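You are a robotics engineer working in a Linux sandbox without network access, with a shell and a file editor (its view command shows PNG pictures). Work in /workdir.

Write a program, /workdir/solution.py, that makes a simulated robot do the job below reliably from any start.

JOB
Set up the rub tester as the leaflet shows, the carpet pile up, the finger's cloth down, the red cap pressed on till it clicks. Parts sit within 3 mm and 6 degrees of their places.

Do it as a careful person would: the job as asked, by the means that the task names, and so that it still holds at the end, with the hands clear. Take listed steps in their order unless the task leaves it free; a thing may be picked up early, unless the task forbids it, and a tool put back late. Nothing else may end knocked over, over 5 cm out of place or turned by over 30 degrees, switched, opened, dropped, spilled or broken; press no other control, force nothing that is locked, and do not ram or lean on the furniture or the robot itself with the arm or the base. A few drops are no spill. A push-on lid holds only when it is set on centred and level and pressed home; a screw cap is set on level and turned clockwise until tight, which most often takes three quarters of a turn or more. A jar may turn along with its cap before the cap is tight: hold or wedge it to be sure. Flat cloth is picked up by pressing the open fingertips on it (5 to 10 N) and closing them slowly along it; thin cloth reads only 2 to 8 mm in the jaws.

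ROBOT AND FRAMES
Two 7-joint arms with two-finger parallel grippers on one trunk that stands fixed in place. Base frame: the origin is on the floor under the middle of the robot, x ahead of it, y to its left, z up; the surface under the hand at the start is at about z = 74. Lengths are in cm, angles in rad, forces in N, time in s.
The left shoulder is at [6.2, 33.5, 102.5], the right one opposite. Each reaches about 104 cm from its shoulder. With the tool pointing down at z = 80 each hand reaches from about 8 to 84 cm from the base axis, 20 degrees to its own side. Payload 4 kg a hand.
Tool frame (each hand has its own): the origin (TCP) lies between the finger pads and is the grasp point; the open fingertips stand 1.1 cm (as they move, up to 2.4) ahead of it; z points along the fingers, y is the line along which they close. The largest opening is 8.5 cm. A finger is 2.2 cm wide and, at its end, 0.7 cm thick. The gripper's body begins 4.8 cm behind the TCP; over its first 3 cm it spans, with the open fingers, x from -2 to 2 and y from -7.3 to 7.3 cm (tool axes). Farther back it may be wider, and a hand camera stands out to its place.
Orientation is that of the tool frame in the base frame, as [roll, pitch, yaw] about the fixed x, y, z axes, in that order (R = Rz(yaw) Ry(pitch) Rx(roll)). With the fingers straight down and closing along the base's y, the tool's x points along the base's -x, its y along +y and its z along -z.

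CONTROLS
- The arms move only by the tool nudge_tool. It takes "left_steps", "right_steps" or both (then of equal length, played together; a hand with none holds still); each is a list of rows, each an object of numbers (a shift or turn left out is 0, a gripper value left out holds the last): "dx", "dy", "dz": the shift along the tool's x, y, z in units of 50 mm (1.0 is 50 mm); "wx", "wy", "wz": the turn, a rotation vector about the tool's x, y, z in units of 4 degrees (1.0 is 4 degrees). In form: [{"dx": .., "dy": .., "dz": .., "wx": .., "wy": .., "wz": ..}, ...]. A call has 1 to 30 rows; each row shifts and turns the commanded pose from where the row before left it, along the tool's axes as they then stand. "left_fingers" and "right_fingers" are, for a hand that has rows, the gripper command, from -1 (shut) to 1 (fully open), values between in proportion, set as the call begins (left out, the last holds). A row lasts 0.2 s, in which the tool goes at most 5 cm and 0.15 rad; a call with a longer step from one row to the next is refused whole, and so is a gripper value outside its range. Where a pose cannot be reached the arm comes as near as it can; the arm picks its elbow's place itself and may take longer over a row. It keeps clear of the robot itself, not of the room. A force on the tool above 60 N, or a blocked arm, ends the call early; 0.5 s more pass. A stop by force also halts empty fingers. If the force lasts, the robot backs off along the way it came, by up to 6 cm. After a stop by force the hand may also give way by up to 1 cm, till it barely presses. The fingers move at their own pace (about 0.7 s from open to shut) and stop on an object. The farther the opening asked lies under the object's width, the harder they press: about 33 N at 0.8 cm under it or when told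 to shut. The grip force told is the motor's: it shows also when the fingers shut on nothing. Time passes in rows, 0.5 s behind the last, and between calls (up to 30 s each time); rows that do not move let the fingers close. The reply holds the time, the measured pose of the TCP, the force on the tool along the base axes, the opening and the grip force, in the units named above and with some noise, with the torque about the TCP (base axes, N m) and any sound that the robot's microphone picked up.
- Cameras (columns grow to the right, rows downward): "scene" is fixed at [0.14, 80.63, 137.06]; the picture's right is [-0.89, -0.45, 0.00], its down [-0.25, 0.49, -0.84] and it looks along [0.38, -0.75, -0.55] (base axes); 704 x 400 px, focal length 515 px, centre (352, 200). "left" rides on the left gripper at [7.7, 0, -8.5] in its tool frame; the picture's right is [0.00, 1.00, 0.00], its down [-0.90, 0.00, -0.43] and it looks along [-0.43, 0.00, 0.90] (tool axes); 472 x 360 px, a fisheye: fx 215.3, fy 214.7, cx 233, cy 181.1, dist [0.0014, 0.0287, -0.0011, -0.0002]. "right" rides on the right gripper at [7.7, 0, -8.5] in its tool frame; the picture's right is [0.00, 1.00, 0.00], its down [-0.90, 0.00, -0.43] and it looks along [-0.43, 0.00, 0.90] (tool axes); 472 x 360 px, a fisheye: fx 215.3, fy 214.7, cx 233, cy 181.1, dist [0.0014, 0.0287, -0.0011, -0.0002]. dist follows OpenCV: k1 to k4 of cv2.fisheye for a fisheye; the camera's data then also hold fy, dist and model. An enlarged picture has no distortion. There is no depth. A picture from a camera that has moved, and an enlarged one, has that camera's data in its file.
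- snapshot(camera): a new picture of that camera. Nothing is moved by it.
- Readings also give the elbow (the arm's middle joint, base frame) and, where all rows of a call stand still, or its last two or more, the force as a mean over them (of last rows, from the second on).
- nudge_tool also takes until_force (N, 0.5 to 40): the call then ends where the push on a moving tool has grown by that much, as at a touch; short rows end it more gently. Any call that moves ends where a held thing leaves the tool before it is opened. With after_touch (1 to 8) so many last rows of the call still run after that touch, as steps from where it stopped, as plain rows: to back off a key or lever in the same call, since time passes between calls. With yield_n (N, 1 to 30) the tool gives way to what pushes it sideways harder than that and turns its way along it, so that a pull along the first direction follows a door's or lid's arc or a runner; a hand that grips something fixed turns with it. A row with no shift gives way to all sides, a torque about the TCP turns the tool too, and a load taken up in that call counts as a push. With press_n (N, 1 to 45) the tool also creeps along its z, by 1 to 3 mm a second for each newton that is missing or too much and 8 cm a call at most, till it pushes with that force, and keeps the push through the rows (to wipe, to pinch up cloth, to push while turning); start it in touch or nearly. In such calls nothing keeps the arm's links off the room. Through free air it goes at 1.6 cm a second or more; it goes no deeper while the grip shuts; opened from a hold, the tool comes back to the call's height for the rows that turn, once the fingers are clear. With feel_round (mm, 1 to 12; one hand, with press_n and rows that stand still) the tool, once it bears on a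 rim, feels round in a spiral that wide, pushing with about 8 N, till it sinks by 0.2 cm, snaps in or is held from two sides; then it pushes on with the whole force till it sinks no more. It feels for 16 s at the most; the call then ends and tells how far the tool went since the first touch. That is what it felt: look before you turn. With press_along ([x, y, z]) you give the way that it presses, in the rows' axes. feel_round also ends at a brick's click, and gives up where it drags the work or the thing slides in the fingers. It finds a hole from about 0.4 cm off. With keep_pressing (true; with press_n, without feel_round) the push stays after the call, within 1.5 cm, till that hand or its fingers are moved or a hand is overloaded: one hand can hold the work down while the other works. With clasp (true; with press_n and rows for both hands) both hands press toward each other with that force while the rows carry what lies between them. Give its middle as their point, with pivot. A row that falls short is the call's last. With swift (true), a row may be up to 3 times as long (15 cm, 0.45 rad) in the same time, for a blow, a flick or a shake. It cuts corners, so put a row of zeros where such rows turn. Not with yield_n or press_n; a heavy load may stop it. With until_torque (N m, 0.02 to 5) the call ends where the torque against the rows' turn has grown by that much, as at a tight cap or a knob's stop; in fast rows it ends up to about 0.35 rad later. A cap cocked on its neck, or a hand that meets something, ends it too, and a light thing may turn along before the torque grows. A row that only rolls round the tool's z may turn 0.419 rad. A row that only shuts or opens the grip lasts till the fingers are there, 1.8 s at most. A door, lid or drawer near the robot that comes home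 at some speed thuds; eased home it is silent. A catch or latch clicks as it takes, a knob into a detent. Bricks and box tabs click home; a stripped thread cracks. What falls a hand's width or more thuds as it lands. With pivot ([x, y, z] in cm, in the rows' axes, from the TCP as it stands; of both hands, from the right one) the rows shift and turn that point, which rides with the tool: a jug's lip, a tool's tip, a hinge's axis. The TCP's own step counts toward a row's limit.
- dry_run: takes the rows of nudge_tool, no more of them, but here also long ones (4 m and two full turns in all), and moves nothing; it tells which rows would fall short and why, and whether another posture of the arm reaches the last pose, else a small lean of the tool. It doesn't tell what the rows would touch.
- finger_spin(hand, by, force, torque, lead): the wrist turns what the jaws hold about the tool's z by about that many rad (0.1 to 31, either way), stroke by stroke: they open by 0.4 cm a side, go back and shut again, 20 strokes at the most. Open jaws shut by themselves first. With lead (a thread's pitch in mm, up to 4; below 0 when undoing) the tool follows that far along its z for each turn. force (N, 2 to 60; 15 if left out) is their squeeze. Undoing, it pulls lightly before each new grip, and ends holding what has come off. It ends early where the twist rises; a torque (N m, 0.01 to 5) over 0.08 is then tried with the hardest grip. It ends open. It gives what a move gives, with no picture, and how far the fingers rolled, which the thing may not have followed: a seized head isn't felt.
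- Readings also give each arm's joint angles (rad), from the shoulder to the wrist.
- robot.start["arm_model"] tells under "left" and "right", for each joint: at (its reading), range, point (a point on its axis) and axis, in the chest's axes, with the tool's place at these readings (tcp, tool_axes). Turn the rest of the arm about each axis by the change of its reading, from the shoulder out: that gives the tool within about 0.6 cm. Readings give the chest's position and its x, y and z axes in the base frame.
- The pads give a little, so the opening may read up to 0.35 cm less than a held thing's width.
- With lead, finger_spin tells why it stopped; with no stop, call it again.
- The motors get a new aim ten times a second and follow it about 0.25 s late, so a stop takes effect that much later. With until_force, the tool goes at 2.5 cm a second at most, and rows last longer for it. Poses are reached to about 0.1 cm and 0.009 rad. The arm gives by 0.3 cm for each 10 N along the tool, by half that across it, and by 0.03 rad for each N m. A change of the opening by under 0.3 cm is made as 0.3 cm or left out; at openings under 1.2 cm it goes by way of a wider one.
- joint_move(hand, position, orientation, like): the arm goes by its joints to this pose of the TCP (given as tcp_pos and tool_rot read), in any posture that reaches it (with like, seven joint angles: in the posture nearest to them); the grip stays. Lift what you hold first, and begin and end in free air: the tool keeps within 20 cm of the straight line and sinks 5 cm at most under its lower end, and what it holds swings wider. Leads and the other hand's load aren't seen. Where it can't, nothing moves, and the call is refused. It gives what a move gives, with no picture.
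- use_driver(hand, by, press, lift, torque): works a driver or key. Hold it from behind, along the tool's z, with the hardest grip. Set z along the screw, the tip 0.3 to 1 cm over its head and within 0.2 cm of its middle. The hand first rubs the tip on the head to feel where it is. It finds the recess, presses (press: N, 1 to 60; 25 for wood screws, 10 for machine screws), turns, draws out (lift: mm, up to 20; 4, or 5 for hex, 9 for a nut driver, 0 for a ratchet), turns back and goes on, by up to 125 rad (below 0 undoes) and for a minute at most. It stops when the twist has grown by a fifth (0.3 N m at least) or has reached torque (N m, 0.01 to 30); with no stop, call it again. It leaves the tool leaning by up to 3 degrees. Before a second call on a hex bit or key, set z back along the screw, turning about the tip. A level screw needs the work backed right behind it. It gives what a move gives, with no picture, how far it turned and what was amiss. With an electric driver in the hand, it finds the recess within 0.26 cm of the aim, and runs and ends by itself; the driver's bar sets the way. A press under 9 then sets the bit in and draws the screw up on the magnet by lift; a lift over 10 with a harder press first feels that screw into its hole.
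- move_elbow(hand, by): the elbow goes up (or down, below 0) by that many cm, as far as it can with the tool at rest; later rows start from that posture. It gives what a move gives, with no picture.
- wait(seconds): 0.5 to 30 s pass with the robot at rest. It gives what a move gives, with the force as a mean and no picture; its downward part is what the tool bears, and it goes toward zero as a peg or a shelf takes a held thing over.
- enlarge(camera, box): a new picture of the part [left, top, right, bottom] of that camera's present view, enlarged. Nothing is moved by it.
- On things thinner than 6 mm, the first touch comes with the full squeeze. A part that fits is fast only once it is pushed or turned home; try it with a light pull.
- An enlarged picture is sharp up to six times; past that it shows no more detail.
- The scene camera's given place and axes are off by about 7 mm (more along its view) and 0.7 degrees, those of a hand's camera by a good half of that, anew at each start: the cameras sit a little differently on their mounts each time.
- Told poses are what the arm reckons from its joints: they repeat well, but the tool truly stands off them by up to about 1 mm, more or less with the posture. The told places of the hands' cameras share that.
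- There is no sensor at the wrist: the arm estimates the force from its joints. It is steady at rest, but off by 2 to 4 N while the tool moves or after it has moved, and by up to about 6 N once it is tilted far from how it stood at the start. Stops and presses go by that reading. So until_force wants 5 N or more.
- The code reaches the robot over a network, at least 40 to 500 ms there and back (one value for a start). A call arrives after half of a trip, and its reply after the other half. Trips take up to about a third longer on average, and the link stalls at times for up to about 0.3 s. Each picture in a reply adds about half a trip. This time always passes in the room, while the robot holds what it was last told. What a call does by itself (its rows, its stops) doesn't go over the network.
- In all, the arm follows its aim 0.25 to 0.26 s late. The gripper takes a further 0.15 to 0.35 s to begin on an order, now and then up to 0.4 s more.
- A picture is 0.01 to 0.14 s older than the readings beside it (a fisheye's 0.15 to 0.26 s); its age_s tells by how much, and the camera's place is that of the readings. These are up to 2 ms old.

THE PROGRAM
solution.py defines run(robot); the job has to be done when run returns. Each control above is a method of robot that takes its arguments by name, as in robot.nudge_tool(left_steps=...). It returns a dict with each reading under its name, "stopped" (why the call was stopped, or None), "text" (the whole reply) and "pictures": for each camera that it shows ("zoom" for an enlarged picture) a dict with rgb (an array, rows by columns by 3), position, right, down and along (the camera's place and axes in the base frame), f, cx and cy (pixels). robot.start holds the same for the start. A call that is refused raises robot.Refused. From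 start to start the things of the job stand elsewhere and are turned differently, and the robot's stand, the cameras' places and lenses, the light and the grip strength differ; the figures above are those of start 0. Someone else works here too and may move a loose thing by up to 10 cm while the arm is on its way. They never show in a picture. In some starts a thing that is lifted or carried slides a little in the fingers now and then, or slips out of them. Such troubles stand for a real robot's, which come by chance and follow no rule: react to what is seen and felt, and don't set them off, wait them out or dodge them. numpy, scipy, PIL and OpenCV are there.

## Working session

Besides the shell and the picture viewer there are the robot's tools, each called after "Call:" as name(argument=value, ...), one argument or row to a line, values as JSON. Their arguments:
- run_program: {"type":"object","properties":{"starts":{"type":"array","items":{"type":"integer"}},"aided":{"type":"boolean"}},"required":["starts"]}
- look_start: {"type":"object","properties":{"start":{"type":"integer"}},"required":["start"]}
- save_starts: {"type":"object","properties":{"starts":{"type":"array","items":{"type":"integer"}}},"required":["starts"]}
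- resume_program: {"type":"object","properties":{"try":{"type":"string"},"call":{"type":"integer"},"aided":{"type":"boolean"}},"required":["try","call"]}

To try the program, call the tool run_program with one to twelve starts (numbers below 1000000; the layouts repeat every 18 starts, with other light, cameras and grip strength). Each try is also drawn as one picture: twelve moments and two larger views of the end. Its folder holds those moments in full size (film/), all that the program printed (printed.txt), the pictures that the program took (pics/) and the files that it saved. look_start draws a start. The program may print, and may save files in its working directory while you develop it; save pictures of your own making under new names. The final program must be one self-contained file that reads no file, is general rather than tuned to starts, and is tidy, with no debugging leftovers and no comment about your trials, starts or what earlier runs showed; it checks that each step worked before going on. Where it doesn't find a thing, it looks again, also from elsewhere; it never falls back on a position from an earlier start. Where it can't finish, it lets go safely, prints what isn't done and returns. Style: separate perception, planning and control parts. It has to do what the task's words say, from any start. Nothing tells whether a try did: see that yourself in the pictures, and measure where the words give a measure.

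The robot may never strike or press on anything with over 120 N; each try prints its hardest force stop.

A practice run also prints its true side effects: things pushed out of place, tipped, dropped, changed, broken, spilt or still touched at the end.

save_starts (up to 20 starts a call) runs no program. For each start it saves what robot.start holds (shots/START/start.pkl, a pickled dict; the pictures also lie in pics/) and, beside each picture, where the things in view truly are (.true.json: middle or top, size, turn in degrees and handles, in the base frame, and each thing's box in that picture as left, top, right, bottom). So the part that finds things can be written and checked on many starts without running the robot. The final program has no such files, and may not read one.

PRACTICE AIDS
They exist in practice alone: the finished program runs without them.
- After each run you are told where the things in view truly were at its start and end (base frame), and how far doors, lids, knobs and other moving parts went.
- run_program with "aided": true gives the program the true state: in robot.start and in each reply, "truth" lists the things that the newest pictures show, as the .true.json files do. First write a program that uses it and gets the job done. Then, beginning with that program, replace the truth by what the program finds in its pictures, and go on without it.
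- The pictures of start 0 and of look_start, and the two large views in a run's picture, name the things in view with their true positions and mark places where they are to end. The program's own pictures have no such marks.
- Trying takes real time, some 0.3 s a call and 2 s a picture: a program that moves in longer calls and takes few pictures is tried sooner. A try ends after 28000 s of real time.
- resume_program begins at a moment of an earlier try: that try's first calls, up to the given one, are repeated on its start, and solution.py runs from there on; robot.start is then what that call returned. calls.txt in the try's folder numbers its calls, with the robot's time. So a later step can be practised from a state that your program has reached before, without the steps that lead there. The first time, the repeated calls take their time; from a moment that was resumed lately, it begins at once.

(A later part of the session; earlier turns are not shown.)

```bash
cd /workdir && cat src/e_control.py
```

```text
# ======================================================================================
# Control
# ======================================================================================

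class Setback(Exception):
    """A step didn't go as planned."""


class Hand:
    """One arm with its gripper and camera."""

    def __init__(self, robot, side):
        self.robot, self.side = robot, side
        model = robot.start["arm_model"][side]
        self.reach = Reach(np.add(robot.start["chest position"], model["point"][1]))
        self.limits = np.array(model["range"])
        self.heard = ""
        self._read(robot.start)
        self.camera = Camera(robot.start["pictures"][side], self.tool)

    def _read(self, reply):
        turn = Rotation.from_euler("xyz", reply[f"{self.side}_tool_rot"]).as_rotvec()
        self.tool = pose(reply[f"{self.side}_tcp_pos"], turn)
        self.opening = reply[f"{self.side}_opening"]
        self.joints = np.array(reply[f"{self.side}_joint angles"])
        self.holds = reply[f"{self.side}_grip_force"] > 5 and self.opening > 0.4
        self.heard += f" {reply.get('heard', '')}"
        self.resting = False
        return reply

    @property
    def twisted(self):
        """Whether the wrist has flipped over, or a joint is near its end."""
        return (self.joints[5] < 0 or abs(self.joints[4]) > 1.8
                or np.abs(self.limits - self.joints[:, None]).min() < 0.05)

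    def _rows(self, poses):
        """The rows of nudge_tool that lead from the present pose through these."""
        changes = [inverse(last) @ here for last, here in zip([self.tool, *poses], poses)]
        return [dict(zip(("dx", "dy", "dz", "wx", "wy", "wz"),
                         np.r_[change[:3, 3] / 5, np.degrees(turn_of(change)) / 4].tolist()))
                for change in changes]

    def _lines(self, goals, *steps):
        return [here for start, goal in zip([self.tool, *goals], goals)
                for here in self.reach.line(start, goal, *steps)]

    def reaches(self, goals):
        """Whether the arm could go through these poses from where it is."""
        rows = self._rows(self._lines(goals, 20.0, 0.8))
        reply = self.robot.dry_run(**{f"{self.side}_steps": rows})
        return f"{self.side} hand would fall short" not in reply

    def play(self, poses, opening=None, **options):
        """Goes through poses until they end or it is stopped, and tells what stopped it."""
        if opening is not None:
            options[f"{self.side}_fingers"] = float(np.clip(2 * opening / FULL_OPENING - 1, -1, 1))
        rows = self._rows(poses)
        for first in range(0, len(rows), 30):
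            options[f"{self.side}_steps"] = rows[first:first + 30]
            if stopped := self._read(self.robot.nudge_tool(**options))["stopped"]:
                return stopped
        return None

    def move(self, *goals, step=3.0, **options):
        """Goes straight from pose to pose through free air."""
        if stopped := self.play(self._lines(goals, step), **options):
            raise Setback(stopped)
        error = inverse(self.tool) @ goals[-1]
        if np.linalg.norm(error[:3, 3]) > 1.5 or np.linalg.norm(turn_of(error)) > 0.15:
            raise Setback("the arm fell short")

    def unwind(self, goal):
        """Goes to a pose by its joints, into the posture with the elbow up and the wrist free."""
        roll = {"left": -1.5, "right": 1.5}[self.side]
        angles = Rotation.from_matrix(goal[:3, :3]).as_euler("xyz")
        self._read(self.robot.joint_move(
            hand=self.side, position=goal[:3, 3].tolist(), orientation=angles.tolist(),
            like=[0.0, 0.2, 0.0, 1.7, 0.0, 1.3, roll]))

    def feel(self, goal, force, step=0.3):
        """Goes slowly toward a pose, and tells whether a touch stopped it or held it back."""
        stopped = self.play(self._lines([goal], step), until_force=force)
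        self.rest()
        lag = inverse(goal) @ self.tool
        held_back = not stopped and 0.35 < np.linalg.norm(lag[:3, 3]) < 4
        if held_back:
            self.play([self.tool @ lag])
            self.rest()
        return bool(stopped) or held_back

    def settle(self, goal, rounds=4):
        """Takes out what friction in the joints leaves of a move's error."""
        for _ in range(rounds):
            self.rest()
            error = inverse(self.tool) @ goal
            if np.linalg.norm(error[:2, 3]) < 0.035 and np.linalg.norm(turn_of(error)) < 0.004:
                break
            self.move(goal, step=0.5)

    def jaws(self, opening):
        """Opens or shuts the jaws with the tool at rest."""
        self.play([self.tool] * 4, opening=opening)
        self.rest()

    def rest(self):
        """Waits until the tool and the fingers stand still."""
        for _ in range(4):
            if self.resting:
                break
            before = np.r_[self.tool[:3, 3], self.opening / 3]
            self._read(self.robot.wait(seconds=0.5))
            self.resting = np.linalg.norm(np.r_[self.tool[:3, 3], self.opening / 3] - before) < 0.04

    def snapshot(self):
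        self.rest()
        data = self.robot.snapshot(camera=self.side)["pictures"][self.side]
        return Picture(data, self.camera, self.tool, self.opening)

    def enlarge(self, boxes):
        self.rest()
        return [Picture(self.robot.enlarge(camera=self.side, box=box)["pictures"]["zoom"],
                        self.camera, self.tool, self.opening) for box in boxes]

    def look(self, *bodies, margin=1.0):
        """Enlarged pictures of these bodies and what is right around them."""
        self.rest()
        points = np.concatenate([body.skin[::3] + margin * way
                                 for body in bodies for way in around(4)])
        return self.enlarge(self.camera.boxes(self.tool, points))


class Job:
    """Finds the parts and fits them to the tester, one after the other."""

    BENCH_Z = 74.0   # roughly; a touch on the tester gives the exact height
    SEATED = 0.28    # how far over its seat a part may stop on its way down
    MOST_TRIES = 20  # steps for one part
    # Passes over the bench: the hand's yaw, and the places from which it looks.
    PASSES = ((-np.pi / 2, [(42, 34), (42, 10), (42, -14)]),
              (np.pi / 2, [(52, 6), (52, 30), (52, 54)]),
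              (np.pi, [(56, 48), (56, 22), (54, -4)]))
    HOME = hovering((42, 34, 106), -np.pi / 2)

    def __init__(self, robot):
        self.hand, self.idle = Hand(robot, "left"), Hand(robot, "right")
        self.mishaps = (Setback, robot.Refused, ValueError)  # the last is a fit that breaks down
        self.scene = None
        self.troubled = False   # whether the last step failed
        self.handled = None     # the part that the last step was about
        self.carried = None     # the transfer that is under way
        self.clicked = False    # whether the cap has clicked home
        self.doubted = []       # the parts that the last look at the finished tester missed
        self.surveyed = False   # whether nothing was moved since the last survey
        self.tries = Counter()  # how many steps each part has taken; None counts the others

    @property
    def due(self):
        """The part to fit next; None before the tester is found, and when all are fitted."""
        return self.scene and next((part for part in PARTS if part not in self.scene.fitted), None)

    def run(self):
        """Works until all is done or nothing more can be, and returns the parts left undone."""
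        while self.tries[self.due] < (self.MOST_TRIES if self.due else 6):
            self.tries[self.due] += 1
            try:
                if self.scene is None:
                    self.prepare()
                elif self.troubled:
                    self.recover()
                self.troubled = False
                if self.advance():
                    break
            except self.mishaps as mishap:
                note("SETBACK", mishap, self.hand.tool[:3, 3], type(mishap).__name__ if isinstance(mishap, ValueError) else "")
                print(f"Setback: {mishap}")
                self.troubled = True
        with contextlib.suppress(*self.mishaps):
            self.withdraw()
        fitted = self.scene.fitted if self.scene else ()
        return [part for part in PARTS if part not in fitted or part in self.doubted]

    # ---- moving about ----

    def planner(self, part=None):
        return Planner(self.scene, self.hand.reach, part)

    def travel(self, goal, opening=FULL_OPENING):
        """Takes the empty hand to a pose, or as near above it as it passes freely."""
        hand, scene = self.hand, self.scene
        if hand.twisted:
            self.untwist()
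        if scene is None:
            return hand.move(goal, opening=opening)
        floor = max([scene.bench_z, *(scene.bodies[part.name].top for part in scene.loose)])
        points = np.r_[hand_points(FULL_OPENING), hand_points(0)]
        lifted, *onward = self.planner().passage(hand.tool, goal, points, floor, margin=1.5)
        if lifted[2, 3] > hand.tool[2, 3] + 0.3:
            hand.move(lifted, step=2.0)
        return hand.move(*onward, opening=opening)

    def untwist(self):
        """Brings the arm back into its usual posture, high up and away from the leaflet."""
        hand, (x, _, z) = self.hand, self.HOME[:3, 3]
        above = at_height(hand.tool, max(hand.tool[2, 3], self.BENCH_Z + 20))
        away = shifted(at_height(above, z), min(0, x - above[0, 3]) * X)
        with contextlib.suppress(Setback):
            hand.move(above, away, step=2.0)
        note("untwist", hand.tool[:3, 3], hand.joints)
        hand.unwind(self.HOME)

    def release(self, width):
        """Opens the jaws a little and draws them off."""
        hand = self.hand
        hand.jaws(min(width + 0.8, FULL_OPENING))
        self.carried = None
        hand.move(hand.tool @ pose(-4 * Z), step=1.0)

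    def withdraw(self):
        """Puts back whatever is still held, and raises the hand well clear of the bench."""
        hand, transfer = self.hand, self.carried
        hand.rest()
        if transfer and hand.holds:
            self.carried = None
            back = transfer.start @ transfer.grasp
            with contextlib.suppress(*self.mishaps):
                self.carry(transfer, back)
                hand.feel(shifted(back, -1.5 * Z), force=6)
        if hand.tool[2, 3] < self.BENCH_Z + 20:
            with contextlib.suppress(Setback):
                self.release(hand.opening)
                hand.move(at_height(hand.tool, self.BENCH_Z + 22), step=2.0)
        self.carried = None

    # ---- looking ----

    def survey(self, passes):
        """Pictures of the whole bench from above."""
        pictures = []
        for yaw, places in passes:
            for place in places:
                self.travel(hovering((*place, self.BENCH_Z + 25), yaw))
                pictures += self.hand.enlarge([[45, 10, 245, 210], [221, 10, 421, 210]])
        return pictures

    def prepare(self):
        """Parks the other arm, finds the tester, calibrates on it, and finds the parts."""
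        self.idle.unwind(hovering((35, -38, 110), -np.pi / 2))
        self.withdraw()
        self.hand.unwind(self.HOME)
        pictures = self.survey(self.PASSES if self.troubled else self.PASSES[:2])
        tester = find_tester(pictures, self.BENCH_Z)
        if tester is None:
            raise Setback("the tester isn't to be seen")
        self.scene = Scene(self.calibrate(tester, pictures))
        self.review(pictures, thorough=False)

    def calibrate(self, tester, pictures):
        """Finds how the camera sits on the hand, from the tester's look and its height."""
        hand, yaw, views = self.hand, yaw_of(tester.frame), []
        for x, turn in ((12, np.pi), (13, 0)):
            hand.move(hovering(apply(tester.frame, (x, 0, 15)), yaw + turn))
            views += hand.look(tester)
        tester, support = fit_mount(tester, pictures + views, reach=15)
        note("calibrated", 0.0, support, tester.frame[:3, 3], np.degrees(yaw_of(tester.frame)), hand.camera.mount[:3, 3], [round(refine(tester, [p], np.zeros(6) + 1e-4)[1], 2) for p in views])
        if support < 0.8:
            raise Setback("the tester doesn't look as it should")
        on_bed = hovering(apply(tester.frame, (BED_X, 0, BED_Z + fingertip(2.0))), yaw)
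        hand.move(at_height(on_bed, hand.tool[2, 3]), opening=2.0)
        hand.move(shifted(on_bed, 3 * Z))
        if not hand.feel(shifted(on_bed, -3 * Z), force=6, step=0.2):
            raise Setback("the tester's bed isn't where it was seen")
        note("touch", hand.tool[2, 3] - on_bed[2, 3])
        return shift_mount(hand.camera, hand.tool, tester, (hand.tool[2, 3] - on_bed[2, 3]) * Z)

    def review(self, pictures, thorough):
        """Brings the scene up to date, looking closer where these pictures aren't enough."""
        scene = self.scene
        for part in scene.review(pictures, thorough):
            body = scene.bodies.get(part.name)
            if thorough or body is None or not scene.stands(body):
                self.track_down(part, pictures)
        self.surveyed = True

    def track_down(self, part, pictures):
        """Looks closely where a part seems to be, then at its seat, then for it from elsewhere."""
        scene, refuted = self.scene, []
        if part is FINGER and (finger := scene.finger_under_weight()):
            scene.keep(part, finger)
            return
        for attempt in range(3):
            if attempt:
                scene.locate_anywhere(part, pictures, but=refuted)
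            if seeming := scene.bodies.get(part.name):
                if self.inspect(part, seeming):
                    return
                refuted.append(seeming.middle)
            if not attempt:
                if self.inspect(part, scene.seat_of(part)):
                    return
                pictures = pictures + self.survey(self.PASSES[2:])

    def inspect(self, part, body):
        """Looks closely from three sides where a part may be; tells whether it is found there."""
        hand, scene, pictures = self.hand, self.scene, []
        scene.bodies[part.name] = body
        for yaw in hand.reach.bearing(body.frame) + np.array([1.2, 3.3, 5.4]):
            tool = hovering((*body.middle[:2], body.top + 8), yaw) @ pose(4 * X)
            if hand.reach.allows(tool):
                self.travel(tool)
                pictures += hand.look(body, margin=2.0)
        if pictures and not scene.locate_near(part, pictures, body.middle):
            scene.forget(part)
        return part.name in scene.bodies

    def recover(self):
        """Gets clear, and looks at the whole bench again, not trusting where the last part was."""
        self.withdraw()
        for part in [self.handled] if self.handled else self.doubted:
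            self.scene.forget(part)
        self.handled = None
        self.review(self.survey(self.PASSES[:2]), thorough=True)

    def check_loose(self, part):
        """Makes sure that a part lies about where it was seen, and measures it anew."""
        if not self.scene.follow(part, self.hand.look(self.scene.bodies[part.name])):
            raise Setback(f"the {part.name} isn't where it was seen")

    def check_neighbours(self, part):
        """Makes sure that nothing else in view has been moved."""
        scene, pictures = self.scene, [self.hand.snapshot()]
        others = [other for other in scene.loose if other is not part]
        gone = [other for other in others if scene.is_gone(other, pictures)]
        note("neighbours")
        if gone and not self.surveyed:
            raise Setback(f"the {gone[0].name} has been moved")

    def check_held(self, transfer, held, *others):
        """The part's pose in the hand, and the pictures that it was measured in."""
        hand, scene, part = self.hand, self.scene, transfer.part
        hand.rest()
        scene.bodies[part.name] = Body(part.shape, hand.tool @ held)
        pictures = hand.look(scene.bodies[part.name], *others)
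        if not (hand.holds and scene.follow_held(part, transfer.grip, pictures)):
            raise Setback(f"the {part.name} isn't in the hand as it was taken")
        return inverse(hand.tool) @ scene.bodies[part.name].frame, pictures

    def check_fitted(self, part):
        """Looks whether a part that was just let go sits where it should."""
        scene = self.scene
        self.travel(at_height(self.hand.tool, scene.bench_z + 14))
        scene.bodies[part.name] = scene.seat_of(part)
        pictures = self.hand.look(scene.bodies[part.name], scene.bodies["tester"])
        if not (scene.align(pictures, part.name) and scene.is_in_place(part)):
            raise Setback(f"the {part.name} doesn't sit in its place")
        gone = [other for other in scene.fitted if scene.is_gone(other, pictures)]
        note("fitted", part.name)
        if gone:
            raise Setback(f"the {gone[0].name} has left its place")

    def check_all(self):
        """Looks at the finished tester from both ends."""
        scene, pictures = self.scene, []
        for x, turn in ((8, 0), (14, np.pi)):
            self.travel(hovering(apply(scene.origin, (x, -4, 18)), yaw_of(scene.origin) + turn))
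            pictures += self.hand.look(*scene.others("leaflet"))
        scene.align(pictures)
        self.doubted = [part for part in PARTS if not scene.confirms(part, pictures)]
        note("final", len(self.doubted))
        if self.doubted:
            raise Setback("the tester doesn't look complete")

    # ---- handling ----

    def advance(self):
        """Takes the next step, and tells whether there is none left."""
        hand, scene = self.hand, self.scene
        if "pop" in hand.heard:
            self.clicked, hand.heard = False, ""
            scene.fitted.discard(CAP)
        part = self.handled = self.due
        if part is None:
            self.check_all()
            return True
        if scene.is_in_place(part):
            if part is CAP and not self.clicked:
                self.press_cap()
            scene.fitted.add(part)
            return False
        if self.clicked and part in (BLOCK, ARM, CAP):
            self.reseat_crank()
            return False
        if part.name not in scene.bodies:
            raise Setback(f"the {part.name} isn't to be seen")
        if self.clicked and part in (CARPET, FRAME):
            raise Setback(f"the {part.name} is out of place, but locked in by the cap")
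        first = self.planner(part).blocker() or part
        scene.fitted.discard(first)
        for moving in [first, *self.planner(first).neighbours()]:
            self.handled = moving
            if move := self.approach(moving, seats=moving is part):
                self.surveyed = False
                (self.slide if isinstance(move, Slide) else self.transfer)(move)
                return False
        raise Setback(f"there is no way to take the {first.name}")

    def approach(self, part, seats):
        """Plans a move, if there is one, and brings the hand over the part to see that it holds."""
        hand, scene = self.hand, self.scene
        for _ in range(3):
            planned = scene.bodies[part.name]
            moves = self.planner(part).moves(seats, whim=0.3 * max(0, self.tries[self.due] - 1))
            move = next((move for move in moves if hand.reaches(move.stops)), None)
            if move is None:
                return None
            note("plan", part.name, describe(move, scene))
            self.travel(move.stops[0], move.opening)
            self.check_neighbours(part)
            self.check_loose(part)
            if scene.bodies[part.name].offset(planned) < 0.5 and hand.reaches(move.stops):
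                return move
        raise Setback(f"the {part.name} keeps looking different")

    def transfer(self, transfer):
        """Takes a part to its seat or to a rest on the bench, and sees that it is there."""
        part = transfer.part
        self.take(transfer)
        self.carry(transfer, transfer.target @ transfer.grasp)
        if transfer.seats:
            self.insert(transfer)
            self.release(transfer.grip.width)
            self.check_fitted(part)
        else:
            self.set_down(transfer)
            self.release(transfer.grip.width)
            if not self.inspect(part, Body(part.shape, transfer.target)):
                raise Setback(f"the {part.name} hasn't stayed where it was put")

    def take(self, transfer):
        """Grips the part, and notes how it was taken in the transfer."""
        hand, scene, part, grip = self.hand, self.scene, transfer.part, transfer.grip

        def latest():
            frames = likenesses(part, scene.bodies[part.name].frame)
            return frames[np.abs(frames - transfer.start)[:, :3, :3].sum(axis=(1, 2)).argmin()]

        tool = latest() @ transfer.grasp
        above = max(3, scene.bodies[part.name].top + 3.5 - tool[2, 3])
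        hand.move(shifted(tool, above * backward(tool)))
        self.check_loose(part)
        start = latest()
        tool = start @ transfer.grasp
        if hand.feel(tool, force=8, step=0.5):
            raise Setback("the fingers met something")
        hand.settle(tool)
        self.carried = transfer
        hand.jaws(max(0, grip.width - 1))
        note("grip", hand.opening, hand.tool[:3, 3] - tool[:3, 3], hand.force)
        error = (inverse(start) @ hand.tool - transfer.grasp)[:3, 3]
        transfer.grasp = shifted(transfer.grasp, error * (1 - grip.axis))
        transfer.start = start
        if not hand.holds or abs(hand.opening - grip.width + 0.15) > 0.4:
            self.release(hand.opening)
            raise Setback(f"the jaws missed the {part.name}")

    def carry(self, transfer, goal):
        """Frees the held part, and takes it over a goal, no higher than it has to."""
        hand, part, held = self.hand, transfer.part, inverse(transfer.grasp)
        self.scene.bodies[part.name] = body = Body(part.shape, hand.tool @ held)
        planner = self.planner(part)
        if (way := planner.way_out()).any():
            hand.move(shifted(hand.tool, 0.4 * Z), step=0.5)
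            hand.feel(shifted(hand.tool, way), force=15, step=0.5)
        elif np.linalg.norm(body.middle - self.scene.seat_of(part).middle) < part.entry:
            hand.move(shifted(hand.tool, (part.entry + 0.5) * Z), step=1.0)
        points = np.r_[apply(held, part.shape.skin), hand_points(transfer.grip.width)]
        lifted, *onward = planner.passage(hand.tool, goal, points, self.scene.bench_z, margin=1.5)
        hand.move(lifted, step=1.5)
        hand.move(*onward, step=2.5)

    def set_down(self, transfer):
        """Lowers the held part until the bench bears it."""
        hand, held = self.hand, inverse(transfer.grasp)
        for _ in range(2):
            held, _ = self.check_held(transfer, held)
            goal = transfer.target @ inverse(held)
            if not self.planner(transfer.part).can_put(transfer.grip, shifted(goal, 0.15 * Z)):
                goal = shifted(hand.tool, (goal - hand.tool)[2, 3] * Z)
            hand.move(shifted(goal, 1.2 * Z), step=1.0)
        hand.feel(shifted(goal, -0.8 * Z), force=5, step=0.2)
        note("set down", hand.tool[:3, 3] - goal[:3, 3], hand.force)

    def line_up(self, transfer, held, above):
        """Brings the held part over its seat and measures both; returns its pose in the hand."""
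        hand, scene, part = self.hand, self.scene, transfer.part
        goal = scene.seat_of(part).frame @ inverse(held)
        hand.move(shifted(goal, (part.entry + above) * Z), step=1.0)
        held, pictures = self.check_held(transfer, held, scene.bodies["tester"])
        scene.align(pictures, None if part.carrier == "tester" else part.carrier)
        return held

    def insert(self, transfer):
        """Lowers the held part onto its seat, and tries again where it lands too high."""
        hand, scene, part, held = self.hand, self.scene, transfer.part, inverse(transfer.grasp)
        for attempt in range(4):
            for above in (1.2, 0.5):
                held = self.line_up(transfer, held, above)
            goal = scene.seat_of(part).frame @ inverse(held)
            if not self.planner(part).can_put(transfer.grip, shifted(goal, 0.15 * Z)):
                raise Setback(f"the {part.name} has turned too far in the hand")
            hand.settle(shifted(goal, (part.entry + 0.3) * Z))
            hand.heard = ""
            hand.feel(shifted(goal, -0.8 * Z), force=10, step=0.25)
            note("down", hand.tool[:3, 3] - goal[:3, 3], hand.force, hand.heard)
            if attempt and hand.holds and hand.tool[2, 3] - goal[2, 3] > self.SEATED:
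                hand.play([hand.tool] * 5, press_n=8, feel_round=3)
                hand.rest()
                note("felt round", hand.tool[:3, 3] - goal[:3, 3], hand.force)
            if not hand.holds:
                raise Setback(f"the {part.name} left the hand")
            if part is CAP and hand.tool[2, 3] - goal[2, 3] < 0.8:
                hand.feel(shifted(hand.tool, -3 * Z), force=30, step=0.2)
                self.clicked = "snap" in hand.heard
                note("pressed", hand.tool[:3, 3] - goal[:3, 3], hand.force, hand.heard)
            if hand.tool[2, 3] - goal[2, 3] < self.SEATED:
                break
            hand.move(at_height(hand.tool, goal[2, 3] + part.entry + 1.2), step=1.0)
        else:
            raise Setback(f"the {part.name} doesn't go home")
        if part is not CAP:
            self.centre(part, held)

    def centre(self, part, held):
        """Eases a seated part, and what it is pinned to, toward the middle of their play."""
        goal = self.scene.place_of(part) @ inverse(held)
        self.hand.settle(at_height(goal, self.hand.tool[2, 3] + 0.05), rounds=2)
        note("centred", self.hand.tool[:3, 3] - goal[:3, 3], self.hand.force)

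    def press_cap(self):
        """Presses the cap, which sits on its pin, home with the shut fingertips."""
        hand, scene = self.hand, self.scene
        top = apply(scene.bodies[CAP.name].frame, CAP.shape.size[2] * Z)
        touch = hovering(top + fingertip(0) * Z, yaw_of(scene.origin))
        self.travel(shifted(touch, 2 * Z), opening=0)
        hand.settle(shifted(touch, 1 * Z))
        hand.heard = ""
        pressed = hand.feel(shifted(touch, -3.5 * Z), force=38, step=0.2)
        home = pressed and hand.tool[2, 3] < touch[2, 3] + 0.1
        self.clicked = "snap" in hand.heard or (home and self.tries[CAP] > 2)
        note("pressed", hand.tool[:3, 3] - touch[:3, 3], hand.force, hand.heard)
        hand.move(shifted(touch, 4 * Z), step=1.0)
        if not self.clicked:
            raise Setback("the cap didn't click")
        self.check_fitted(CAP)

    def reseat_crank(self):
        """Sets the block back on the spindle by the cap, which has locked the arm to it."""
        hand, scene = self.hand, self.scene
        scene.fitted -= {ARM, CAP}
        self.handled, seat = ARM, scene.seat_of(CAP)
        near = self.inspect(CAP, seat) and scene.bodies[CAP.name].offset(seat) < 4
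        transfer = near and self.approach(CAP, seats=True)
        if not (isinstance(transfer, Transfer) and transfer.seats):
            raise Setback("the crank has come off the spindle, and can't be taken by the cap")
        self.take(transfer)
        self.carried = None
        goal = seat.frame @ transfer.grasp
        above = shifted(goal, (BLOCK.entry + 0.5) * Z)
        hand.move(at_height(hand.tool, above[2, 3]), above, step=0.5)
        hand.settle(above, rounds=2)
        hand.feel(shifted(goal, -0.8 * Z), force=8, step=0.25)
        note("down", hand.tool[:3, 3] - goal[:3, 3], hand.force)
        for _ in range(2):
            if hand.holds and hand.tool[2, 3] - goal[2, 3] > self.SEATED:
                hand.play([hand.tool] * 5, press_n=8, feel_round=6)
                hand.rest()
                note("felt round", hand.tool[:3, 3] - goal[:3, 3], hand.force)
        self.release(transfer.grip.width)
        scene.bodies[BLOCK.name] = scene.seat_of(BLOCK)
        for part in (ARM, CAP, FINGER, WEIGHT):
            scene.forget(part)
        self.recover()

    def slide(self, slide):
        """Slides a part along the bench, and looks where everything has come to lie."""
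        hand = self.hand
        touched = hand.feel(shifted(slide.touch, -0.8 * slide.presses * Z), force=5, step=0.3)
        if slide.presses and touched:
            hand.play(hand.reach.line(hand.tool, shifted(hand.tool, slide.way), 0.4), press_n=6)
        elif not slide.presses:
            hand.move(shifted(hand.tool, 0.15 * touched * Z))
            hand.feel(shifted(hand.tool, slide.way), force=10, step=0.4)
        note("dragged", hand.tool[:3, 3] - slide.touch[:3, 3], hand.force)
        hand.move(shifted(hand.tool, 8 * Z), step=1.0)
        self.recover()


def run(robot):
    undone = Job(robot).run()
    if undone:
        print("Not done. Still to be fitted:", ", ".join(part.name for part in undone))
    else:
        print("The rub tester is set up.")
```

```bash
cd /workdir && cat src/a_geometry.py src/b_models.py
```

```text
"""Sets up the rub tester: carpet, frame, crank block, arm, cap, finger, weight.

Lengths are in cm, angles in rad, and poses are 4 x 4 matrices. The file has five
parts: geometry, models, perception, planning and control.
"""
import contextlib
import heapq
import itertools
from collections import Counter
from dataclasses import dataclass
from functools import cached_property, lru_cache

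import cv2
import numpy as np
from scipy.spatial.transform import Rotation

# ======================================================================================
# Geometry
# ======================================================================================

X, Y, Z = np.eye(3)
OWN, STEEL, PLAIN = range(3)  # the paints of a shape's edges
RANDOM = np.random.default_rng(0)


def pose(place=(0, 0, 0), turn=(0, 0, 0)):
    """The pose at a place, turned by a rotation vector; or many of them."""
    place, turn = np.broadcast_arrays(np.asarray(place, float), turn)
    out = np.tile(np.eye(4), place.shape[:-1] + (1, 1))
    turns = Rotation.from_rotvec(np.array(turn, float).reshape(-1, 3)).as_matrix()
    out[..., :3, :3] = turns.reshape(place.shape + (3,))
    out[..., :3, 3] = place
    return out


def inverse(frame):
    return np.linalg.inv(frame)


def apply(frame, points):
    """The points, as a frame carries them; or a row of points for each of many frames."""
    place = frame[:3, 3] if frame.ndim == 2 else frame[:, None, :3, 3]
    return np.asarray(points) @ frame[..., :3, :3].swapaxes(-1, -2) + place


def shifted(frame, by):
    out = frame.copy()
    out[:3, 3] += by
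    return out


def at_height(frame, z):
    return shifted(frame, (z - frame[2, 3]) * Z)


def turn_of(frame):
    """A frame's rotation vector."""
    return Rotation.from_matrix(frame[:3, :3]).as_rotvec()


def yaw_of(frame):
    return np.arctan2(frame[1, 0], frame[0, 0])


def tilt_of(frame):
    """The angle between a frame's z and the vertical."""
    return np.arccos(np.clip(frame[2, 2], -1, 1))


def unit(vectors):
    return vectors / (np.linalg.norm(vectors, axis=-1, keepdims=True) + 1e-12)


def span(low, high, step):
    """The middles of equal pieces, each about a step long."""
    count = max(1, round((high - low) / step))
    return low + (np.arange(count) + 0.5) * (high - low) / count


def within(limit, step):
    """The multiples of a step from -limit to limit."""
    count = int(limit / step + 1e-6)
    return step * np.arange(-count, count + 1)


def around(count):
    """Level unit vectors, evenly spread."""
    angles = span(0, 2 * np.pi, 2 * np.pi / count)
    return np.stack([np.cos(angles), np.sin(angles), np.zeros(count)], axis=1)


def grid(*axes):
    """All points that have one coordinate from each of these lists."""
    return np.stack(np.meshgrid(*axes, indexing="ij"), axis=-1)


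class Shape:
    """Convex solids, with samples of the edges that a camera can see on them.

    A solid is an array of planes (normal, offset). An edge sample is a point, a tangent,
    the normals of the two faces that meet there, and the radius by which they are
    rounded. A mark, such as a hole's rim, has only one face. A sample's paint tells
    which colour ends at it: the shape's own, that of steel, or none.
    """

    def __init__(self, colour=None, step=0.25, is_round=False):
        self.colour, self.step, self.is_round = colour, step, is_round
        self.solids = []
        self.edges = np.zeros((0, 4, 3))
        self.radii = np.zeros(0)
        self.paints = np.zeros(0, int)

    def _add(self, points, tangent, face, other, radius, paint):
        rows = np.stack(np.broadcast_arrays(points, tangent, face, other), axis=1)
        self.edges = np.concatenate([self.edges, rows])
        self.radii = np.r_[self.radii, np.full(len(rows), radius)]
        self.paints = np.r_[self.paints, np.full(len(rows), paint)]
        return self

    def _ring(self, radius):
        return around(max(12, int(2 * np.pi * radius / self.step)))

    def solid(self, xs, ys, zs, frame=np.eye(4)):
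        """A box without edges to see."""
        ends, normals = np.sort([xs, ys, zs], axis=1), np.r_[-frame[:3, :3].T, frame[:3, :3].T]
        self.solids.append(np.c_[normals, np.r_[-ends[:, 0], ends[:, 1]] + normals @ frame[:3, 3]])
        return self

    def wires(self, xs, ys, zs, rounding=0.0, frame=np.eye(4), rims=(0, 1), paint=OWN):
        """The edges of a box; rims chooses among those of its bottom and its top."""
        inner, axes = np.sort([xs, ys, zs], axis=1) + [rounding, -rounding], frame[:3, :3].T
        for along, a, b in ((0, 1, 2), (1, 0, 2), (2, 0, 1)):
            for i, j in itertools.product((0, 1), rims if b == 2 else (0, 1)):
                points = (span(*inner[along], self.step)[:, None] * axes[along]
                          + inner[a, i] * axes[a] + inner[b, j] * axes[b] + frame[:3, 3])
                self._add(points, axes[along], (2 * i - 1) * axes[a], (2 * j - 1) * axes[b],
                          rounding, paint)
        return self

    def box(self, xs, ys, zs, frame=np.eye(4), **looks):
        return self.solid(xs, ys, zs, frame).wires(xs, ys, zs, frame=frame, **looks)

    def cylinder(self, x, radius, zs, roundings=(0, 0), rims=(0, 1), paint=OWN):
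        """An upright cylinder that stands on the x axis."""
        normals = np.concatenate([around(16), [-Z, Z]])
        self.solids.append(np.c_[normals, np.r_[radius + normals[:16, 0] * x, -zs[0], zs[1]]])
        axis = x * X + span(zs[0] + roundings[0], zs[1] - roundings[1], self.step)[:, None] * Z
        for i, j in itertools.product((-1, 1), (-1, 1)):
            self._add(axis, Z, i * X, j * Y, radius, paint)
        out = self._ring(radius)
        for end in rims:
            face, rounding = (2 * end - 1) * Z, roundings[end]
            points = x * X + zs[end] * Z + (radius - rounding) * out - rounding * face
            self._add(points, np.cross(Z, out), face, out, rounding, paint)
        return self

    def pin(self, x, radius, zs, tip, taper):
        """An upright pin that narrows over its last stretch to a flat tip."""
        self.cylinder(x, radius, (zs[0], zs[1] - taper), rims=(), paint=STEEL)
        self.solids[-1][-1, 3] = zs[1]
        return self.lid(x, tip, zs[1])

    def lid(self, x, radius, z):
        """The bright top of a round piece of steel."""
        out = self._ring(radius)
        return self._add(x * X + z * Z + radius * out, np.cross(Z, out), Z, out - Z, 0.0, STEEL)

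    def circle(self, x, radius, z, face=Z):
        out = self._ring(radius)
        return self._add(x * X + z * Z + radius * out, np.cross(Z, out), face, 0 * Z, 0.0, PLAIN)

    def band(self, radius, z):
        """A line around the side of a cylinder."""
        out = self._ring(radius)
        return self._add(z * Z + radius * out, np.cross(Z, out), out, 0 * Z, 0.0, PLAIN)

    def line(self, start, end, face=Z):
        start, way = np.array(start, float), np.subtract(end, start)
        points = start + span(0, np.linalg.norm(way), self.step)[:, None] * unit(way)
        return self._add(points, unit(way), face, 0 * Z, 0.0, PLAIN)

    def rectangle(self, xs, half, z, face=Z):
        corners = [(xs[0], -half, z), (xs[1], -half, z), (xs[1], half, z), (xs[0], half, z)]
        for start, end in zip(corners, corners[1:] + corners[:1]):
            self.line(start, end, face)
        return self

    def outline(self, eyes, every=1):
        """For each eye and edge sample: its place, the way outward, and how many faces show."""
        points, tangents, faces, others = self.edges[::every].astype(np.float32).transpose(1, 0, 2)
        sight = eyes[..., None, :].astype(np.float32) - points
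        fronts = ((sight * faces).sum(-1) > 0).astype(int) + ((sight * others).sum(-1) > 0)
        outward = unit(np.cross(tangents, sight))
        outward *= np.where((outward * (faces + others)).sum(-1, keepdims=True) < 0, -1, 1)
        return points + outward * self.radii[::every, None], outward, fronts

    @cached_property
    def skin(self):
        """Points on the surface, along all edges."""
        points, _, faces, others = self.edges.transpose(1, 0, 2)
        return points + unit(faces + others) * self.radii[:, None]

    @cached_property
    def corners(self):
        """The corners of the box around the shape."""
        return np.array(list(itertools.product(*zip(self.skin.min(0), self.skin.max(0)))))

    @cached_property
    def size(self):
        return np.ptp(self.skin, axis=0)

    @cached_property
    def centre(self):
        """The middle of the shape without its pins."""
        bulk = self.skin[self.paints == OWN]
        return (bulk.min(axis=0) + bulk.max(axis=0)) / 2

    @cached_property
    def landmarks(self):
        """Points by which two poses of the shape are compared."""
        return self.corners * ([0, 0, 1] if self.is_round else 1)


@dataclass(frozen=True, eq=False)
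class Body:
    """A shape at a pose."""
    shape: Shape
    frame: np.ndarray

    @cached_property
    def skin(self):
        return apply(self.frame, self.shape.skin)

    @cached_property
    def cover(self):
        """Points all over the side of it that faces up."""
        low, high = self.skin.min(axis=0), self.skin.max(axis=0)
        above = grid(span(low[0], high[0], 0.4), span(low[1], high[1], 0.4), [high[2] + 1])
        above, fall = above.reshape(-1, 3), (low[2] - high[2] - 1) * Z
        shares = self.meets(above, above + fall)
        return np.r_[self.skin, above[shares < 1] + shares[shares < 1, None] * fall]

    @property
    def middle(self):
        return apply(self.frame, self.shape.centre)

    @property
    def bottom(self):
        return self.skin[:, 2].min()

    @property
    def top(self):
        return self.skin[:, 2].max()

    def shifted(self, by):
        return Body(self.shape, shifted(self.frame, by))

    def on_level(self, z):
        """The body raised or lowered until its lowest point is at this height."""
        return self.shifted((z - self.bottom) * Z)

    def meets(self, starts, ends, margin=0.0):
        """After what share of each way it meets the body, grown by a margin; else infinity."""
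        back = inverse(self.frame)
        starts, ways = apply(back, starts), (ends - starts) @ self.frame[:3, :3]
        shares = np.full(len(ways), np.inf)
        for planes in self.shape.solids:
            rise = ways @ planes[:, :3].T + 1e-12
            crossing = (planes[:, 3] + margin - starts @ planes[:, :3].T) / rise
            enter = np.where(rise < 0, crossing, 0).max(axis=1, initial=0)
            leave = np.where(rise > 0, crossing, 1).min(axis=1, initial=1)
            shares = np.where(enter < leave, np.minimum(shares, enter), shares)
        return shares

    def distance(self, points):
        """A lower bound of each point's distance from the body; negative inside it."""
        points = apply(inverse(self.frame), points)
        return np.min([(points @ planes[:, :3].T - planes[:, 3]).max(axis=-1)
                       for planes in self.shape.solids], axis=0)

    def offset(self, other):
        """How far any landmark lies from its like on the other body."""
        marks = self.shape.landmarks
        return np.linalg.norm(apply(self.frame, marks) - apply(other.frame, marks), axis=1).max()

    def gap(self, others, limit=2.0):
        """The least distance from other bodies, up to a limit."""
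        gaps = [limit]
        for other in others:
            for a, b in ((self, other), (other, self)):
                near = ((b.skin > a.skin.min(0) - limit) & (b.skin < a.skin.max(0) + limit)).all(1)
                if near.any():
                    gaps.append(a.distance(b.skin[near]).min())
        return min(gaps)


class Relief:
    """A map of how high some bodies stand over a floor, each widened by a margin."""

    CELL, CORNER, SIZE = 0.5, np.array([-20, -80]), np.array([280, 360])

    def __init__(self, bodies, floor, margin):
        self.floor = floor
        tops = np.full(self.SIZE, floor, np.float32)
        for body in bodies:
            np.maximum.at(tops, self.cells(body.cover), body.cover[:, 2])
        side = 2 * round(margin / self.CELL) + 1
        self.tops = cv2.dilate(tops, cv2.getStructuringElement(cv2.MORPH_ELLIPSE, (side, side)))

    def cells(self, points):
        cells = np.clip((points[..., :2] - self.CORNER) / self.CELL, 0, self.SIZE - 1).astype(int)
        return cells[..., 0], cells[..., 1]

    def height_of(self, points):
        """How far the nearest of these points is above what lies under it."""
        return (points[..., 2] - self.tops[self.cells(points)]).min(axis=-1)

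    @cached_property
    def room(self):
        """For each cell, how far the bare floor extends around it."""
        bare = (self.tops < self.floor + 0.1).astype(np.uint8)
        return self.CELL * cv2.distanceTransform(bare, cv2.DIST_L2, 3)


# ======================================================================================
# Models: the tester, its parts and the gripper
# ======================================================================================
# The tester's frame lies on the bench under the spindle, with x toward the carpet's bed
# and y toward the leaflet. A part's frame lies in the middle of its underside, with x
# along its length.

BED_X, BED_Z, POST_X = 20.5, 3.0, 9.0               # the carpet's bed and the arm's post
FRONT_Y, END_X, RIG_X = -30.5, -21.7, 49.0          # the bounds of the tester's stretch of bench
CRANK_PIN, SMALL_HOLE, BIG_HOLE = -1.8, -10.3, 9.9  # along the block and along the arm
BOTH = np.array([-1, 1])


def tester_shape():
    """The bare tester: base, motor housing, spindle, post, and the bed's pins and fences."""
    shape = Shape("teal", step=0.4)
    shape.box((-5, 30), 5.5 * BOTH, (0, BED_Z), rounding=0.3)
    shape.box(5 * BOTH, 5.5 * BOTH, (BED_Z - 0.6, 5), rounding=0.3)
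    shape.step = 0.2
    shape.circle(0, 2.3, 5.02)
    shape.pin(0, 0.5, (5, 6.4), tip=0.35, taper=0.3)
    shape.pin(1.6, 0.3, (5, 6.2), tip=0.2, taper=0.3)
    shape.cylinder(POST_X, 0.9, (BED_Z, 6.6), (0, 0.05), rims=(1,), paint=PLAIN)
    shape.pin(POST_X, 0.4, (6.6, 8.8), tip=0.25, taper=0.4)
    fence = dict(zs=(BED_Z, BED_Z + 0.5), rounding=0.13, paint=PLAIN)
    for end in BOTH:
        shape.pin(BED_X + end * 7.5, 0.3, (BED_Z, 5.8), tip=0.15, taper=0.4)
        shape.line((BED_X - 4.4, end * 2.5, BED_Z), (BED_X + 4.4, end * 2.5, BED_Z))
        shape.box(BED_X + end * np.array([6.6, 7.0]), 2.6 * BOTH, **fence)
        for side in BOTH:
            shape.box(BED_X + end * np.array([4.5, 7.0]), (side * 2.6, side * 3.0), **fence)
    return shape


def plate(colour, length, width, height, holes, slot=None):
    """A flat part as it shows, which is a little smaller for its bevelled edges."""
    xs, ys, zs = (length / 2 - 0.03) * BOTH, (width / 2 - 0.03) * BOTH, (0, height)
    shape = Shape(colour).wires(xs, ys, zs)
    for z, face in ((0, -Z), (height, Z)):
        for x, radius in holes:
            shape.circle(x, radius, z, face)
        if slot:
            shape.rectangle(*slot, z, face)
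    if not slot:
        return shape.solid(xs, ys, zs)
    for end, slot_end, side in zip(xs, slot[0], BOTH):
        shape.solid((end, slot_end), ys, zs).solid(xs, (side * slot[1], side * ys[1]), zs)
    return shape


def leaflet_shape():
    """A propped A3 board. Its frame lies in the middle of its foot, with y toward its back."""
    slope = pose(turn=-0.47 * X)
    shape = Shape("grey", step=0.8).wires(21 * BOTH, (0, 0.1), (0, 29.7), frame=slope)
    shape.solid(21 * BOTH, (0, 0.1), (0, 29.7), slope)
    return shape.solid(16 * BOTH, (0, 8), (0, 29), slope)


class Grip:
    """Two faces for the jaws: the part's axis across them, and points midway between them."""

    def __init__(self, axis, width, xs=(0,), ys=(0,), zs=(0,)):
        self.axis, self.width, self.points = axis, width, grid(xs, ys, zs).reshape(-1, 3)


@dataclass(frozen=True, eq=False)
class Part:
    """A loose part: how it looks, where it goes, and how it can be handled."""
    name: str
    shape: Shape
    seat: tuple           # x and z of its underside on the tester
    entry: float          # how far over its seat it first meets a fence, pin or hole
    carrier: str          # the thing that decides where exactly it sits
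    grips: list           # it is fitted with the first of them
    likes: int = 1        # how many turns about its upright axis look alike
    flips: bool = False   # whether it is the same upside down
    topples: tuple = ()   # turns from which it falls back upright
    sides: tuple = ()     # turns in which it stays


TESTER, LEAFLET = tester_shape(), leaflet_shape()
# The room that the other rig on the bench takes up, in the tester's frame.
RIG = (Shape(step=1.0).box((RIG_X, 90), (FRONT_Y, 6.5), (0, 3)).box((RIG_X, 90), (-17, 9), (0, 12))
       .box((RIG_X, 90), (3, 30), (0, 27)))
CARPET = Part(
    "carpet", Shape("purple").box(6.47 * BOTH, 2.47 * BOTH, (0, 0.3), rims=(0,))
    .box(6.45 * BOTH, 2.45 * BOTH, (0.3, 0.8), rims=(1,)),
    seat=(BED_X, BED_Z), entry=0.5, carrier="tester",
    grips=[Grip(Y, 5.0, within(5, 1.25), zs=[0.45]), Grip(Z, 0.8, within(5, 2.5), BOTH, [0.4])],
    likes=2, topples=(1.1 * Y, 0.9 * X), sides=(np.pi * Y,))
FRAME = Part(
    "frame", plate("grey", 16.8, 5.8, 0.9, [(-7.5, 0.38), (7.5, 0.38)], (5.6 * BOTH, 1.6)),
    seat=(BED_X, 4.0), entry=1.8, carrier="tester",
    grips=[Grip(Y, 5.8, within(7, 1.4), zs=[0.5]), Grip(Y, 1.3, within(4, 2), 2.25 * BOTH, [0.5]),
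           Grip(Z, 0.9, within(6, 3), 2.25 * BOTH, [0.45])],
    likes=2, flips=True, topples=(0.9 * X,))
BLOCK = Part(
    "block", plate("black", 6.0, 2.8, 1.6, [(0.4, 0.58), (2.0, 0.38)])
    .pin(CRANK_PIN, 0.4, (1.6, 4.2), tip=0.25, taper=0.4),
    seat=(-0.4, 5.0), entry=1.4, carrier="tester",
    grips=[Grip(Y, 2.8, within(2, 1), zs=[0.7]), Grip(X, 6.0, zs=[0.7]),
           Grip(Z, 1.6, (0.5, 1.8), zs=[0.8])],
    sides=(np.pi / 2 * X, -np.pi / 2 * X, np.pi / 2 * Y))
ARM = Part(
    "arm", plate("yellow", 23.4, 3.0, 1.0, [(SMALL_HOLE, 0.48), (BIG_HOLE, 0.88)],
                 ((0.3, 5.9), 0.48)),
    seat=(8.1, 6.6), entry=2.6, carrier="block",
    grips=[Grip(Y, 3.0, within(9, 1.5), zs=[0.5]), Grip(Z, 1.0, within(9, 3), zs=[0.5])],
    flips=True, topples=(1.1 * X,))
CAP = Part(
    "cap", Shape("red", 0.15, is_round=True).cylinder(0, 1.2, (0, 2.4), (0.04, 0.5)),
    seat=(-2.2, 7.6), entry=1.6, carrier="arm",
    grips=[Grip(Y, 2.4, zs=[1.1]), Grip(Z, 2.45, zs=[1.2])], likes=24, sides=(np.pi / 2 * Y,))
FINGER = Part(
    "finger", Shape("grey", 0.15, is_round=True).cylinder(0, 0.8, (0, 5.2), rims=(0,))
    .band(0.8, 1.3).lid(0, 0.8, 5.2).pin(0, 0.4, (5.2, 7.6), tip=0.25, taper=0.4),
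    seat=(18.0, 4.0), entry=3.6, carrier="arm",
    grips=[Grip(Y, 1.6, zs=(1.2, 3.0, 4.4)), Grip(Y, 0.8, zs=[6.8])],
    likes=24, sides=(np.pi / 2 * Y,))
WEIGHT = Part(
    "weight", Shape("blue", is_round=True).cylinder(0, 2.3, (0, 2.2), (0.05, 0.05))
    .circle(0, 0.58, 2.2).circle(0, 0.58, 0, -Z),
    seat=(18.0, 9.2), entry=2.4, carrier="finger",
    grips=[Grip(Y, 4.6, zs=[0.9]), Grip(Z, 2.2, (0, 1.3), zs=[1.1])],
    likes=24, flips=True, topples=(0.7 * X,))
PARTS = CARPET, FRAME, BLOCK, ARM, CAP, FINGER, WEIGHT


def likenesses(part, frame):
    """The poses in which a part looks as it does in this one."""
    spins = pose(turn=np.arange(part.likes)[:, None] * 2 * np.pi / part.likes * Z)
    over = pose(2 * part.shape.centre[2] * Z, np.pi * X)
    return frame @ (np.r_[spins, spins @ over] if part.flips else spins)


def fingertip(opening):
    """How far the fingertips stand ahead of the TCP; they swing on links."""
    return np.sqrt(5.74 ** 2 - (opening / 2 - 0.544) ** 2) - 3.28


@lru_cache(maxsize=None)
def gripper_shape(opening):
    """The gripper in the tool frame."""
    shape, half, tip = Shape("black", step=0.4), opening / 2, fingertip(opening)
    for side in BOTH:
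        shape.box(1.1 * BOTH, (side * half, side * (half + 0.8)), (tip - 3.8, tip))
        shape.box(1.1 * BOTH, (side * half, side * (half + 1.5)), (tip - 3.8, tip - 1.2))
        shape.box(1.4 * BOTH, (side * half, side * (half + 2.4)), (tip - 5.0, tip - 3.5))
        for start, end, wide in (((half + 2.55, tip - 5.1), (6.2, -7.5), 1.4),
                                 ((half + 0.8, tip - 4.2), (1.3, -7.7), 2.0)):
            way = np.subtract(end, start) * [side, 1]
            link = pose((0, side * start[0], start[1]), np.arctan2(way[1], way[0]) * X)
            shape.box(wide * BOTH, (-0.6, np.hypot(*way) + 0.6), 0.65 * BOTH, link)
    return shape.box(3.8 * BOTH, 4.3 * BOTH, (-16, -6.3))


# The hand's camera and the arm's last link, in the tool frame.
WRIST = (Shape(step=1.0).box((3.8, 10.5), 2.4 * BOTH, (-14, -7.3))
         .box(5 * BOTH, 5 * BOTH, (-36, -16)))
```

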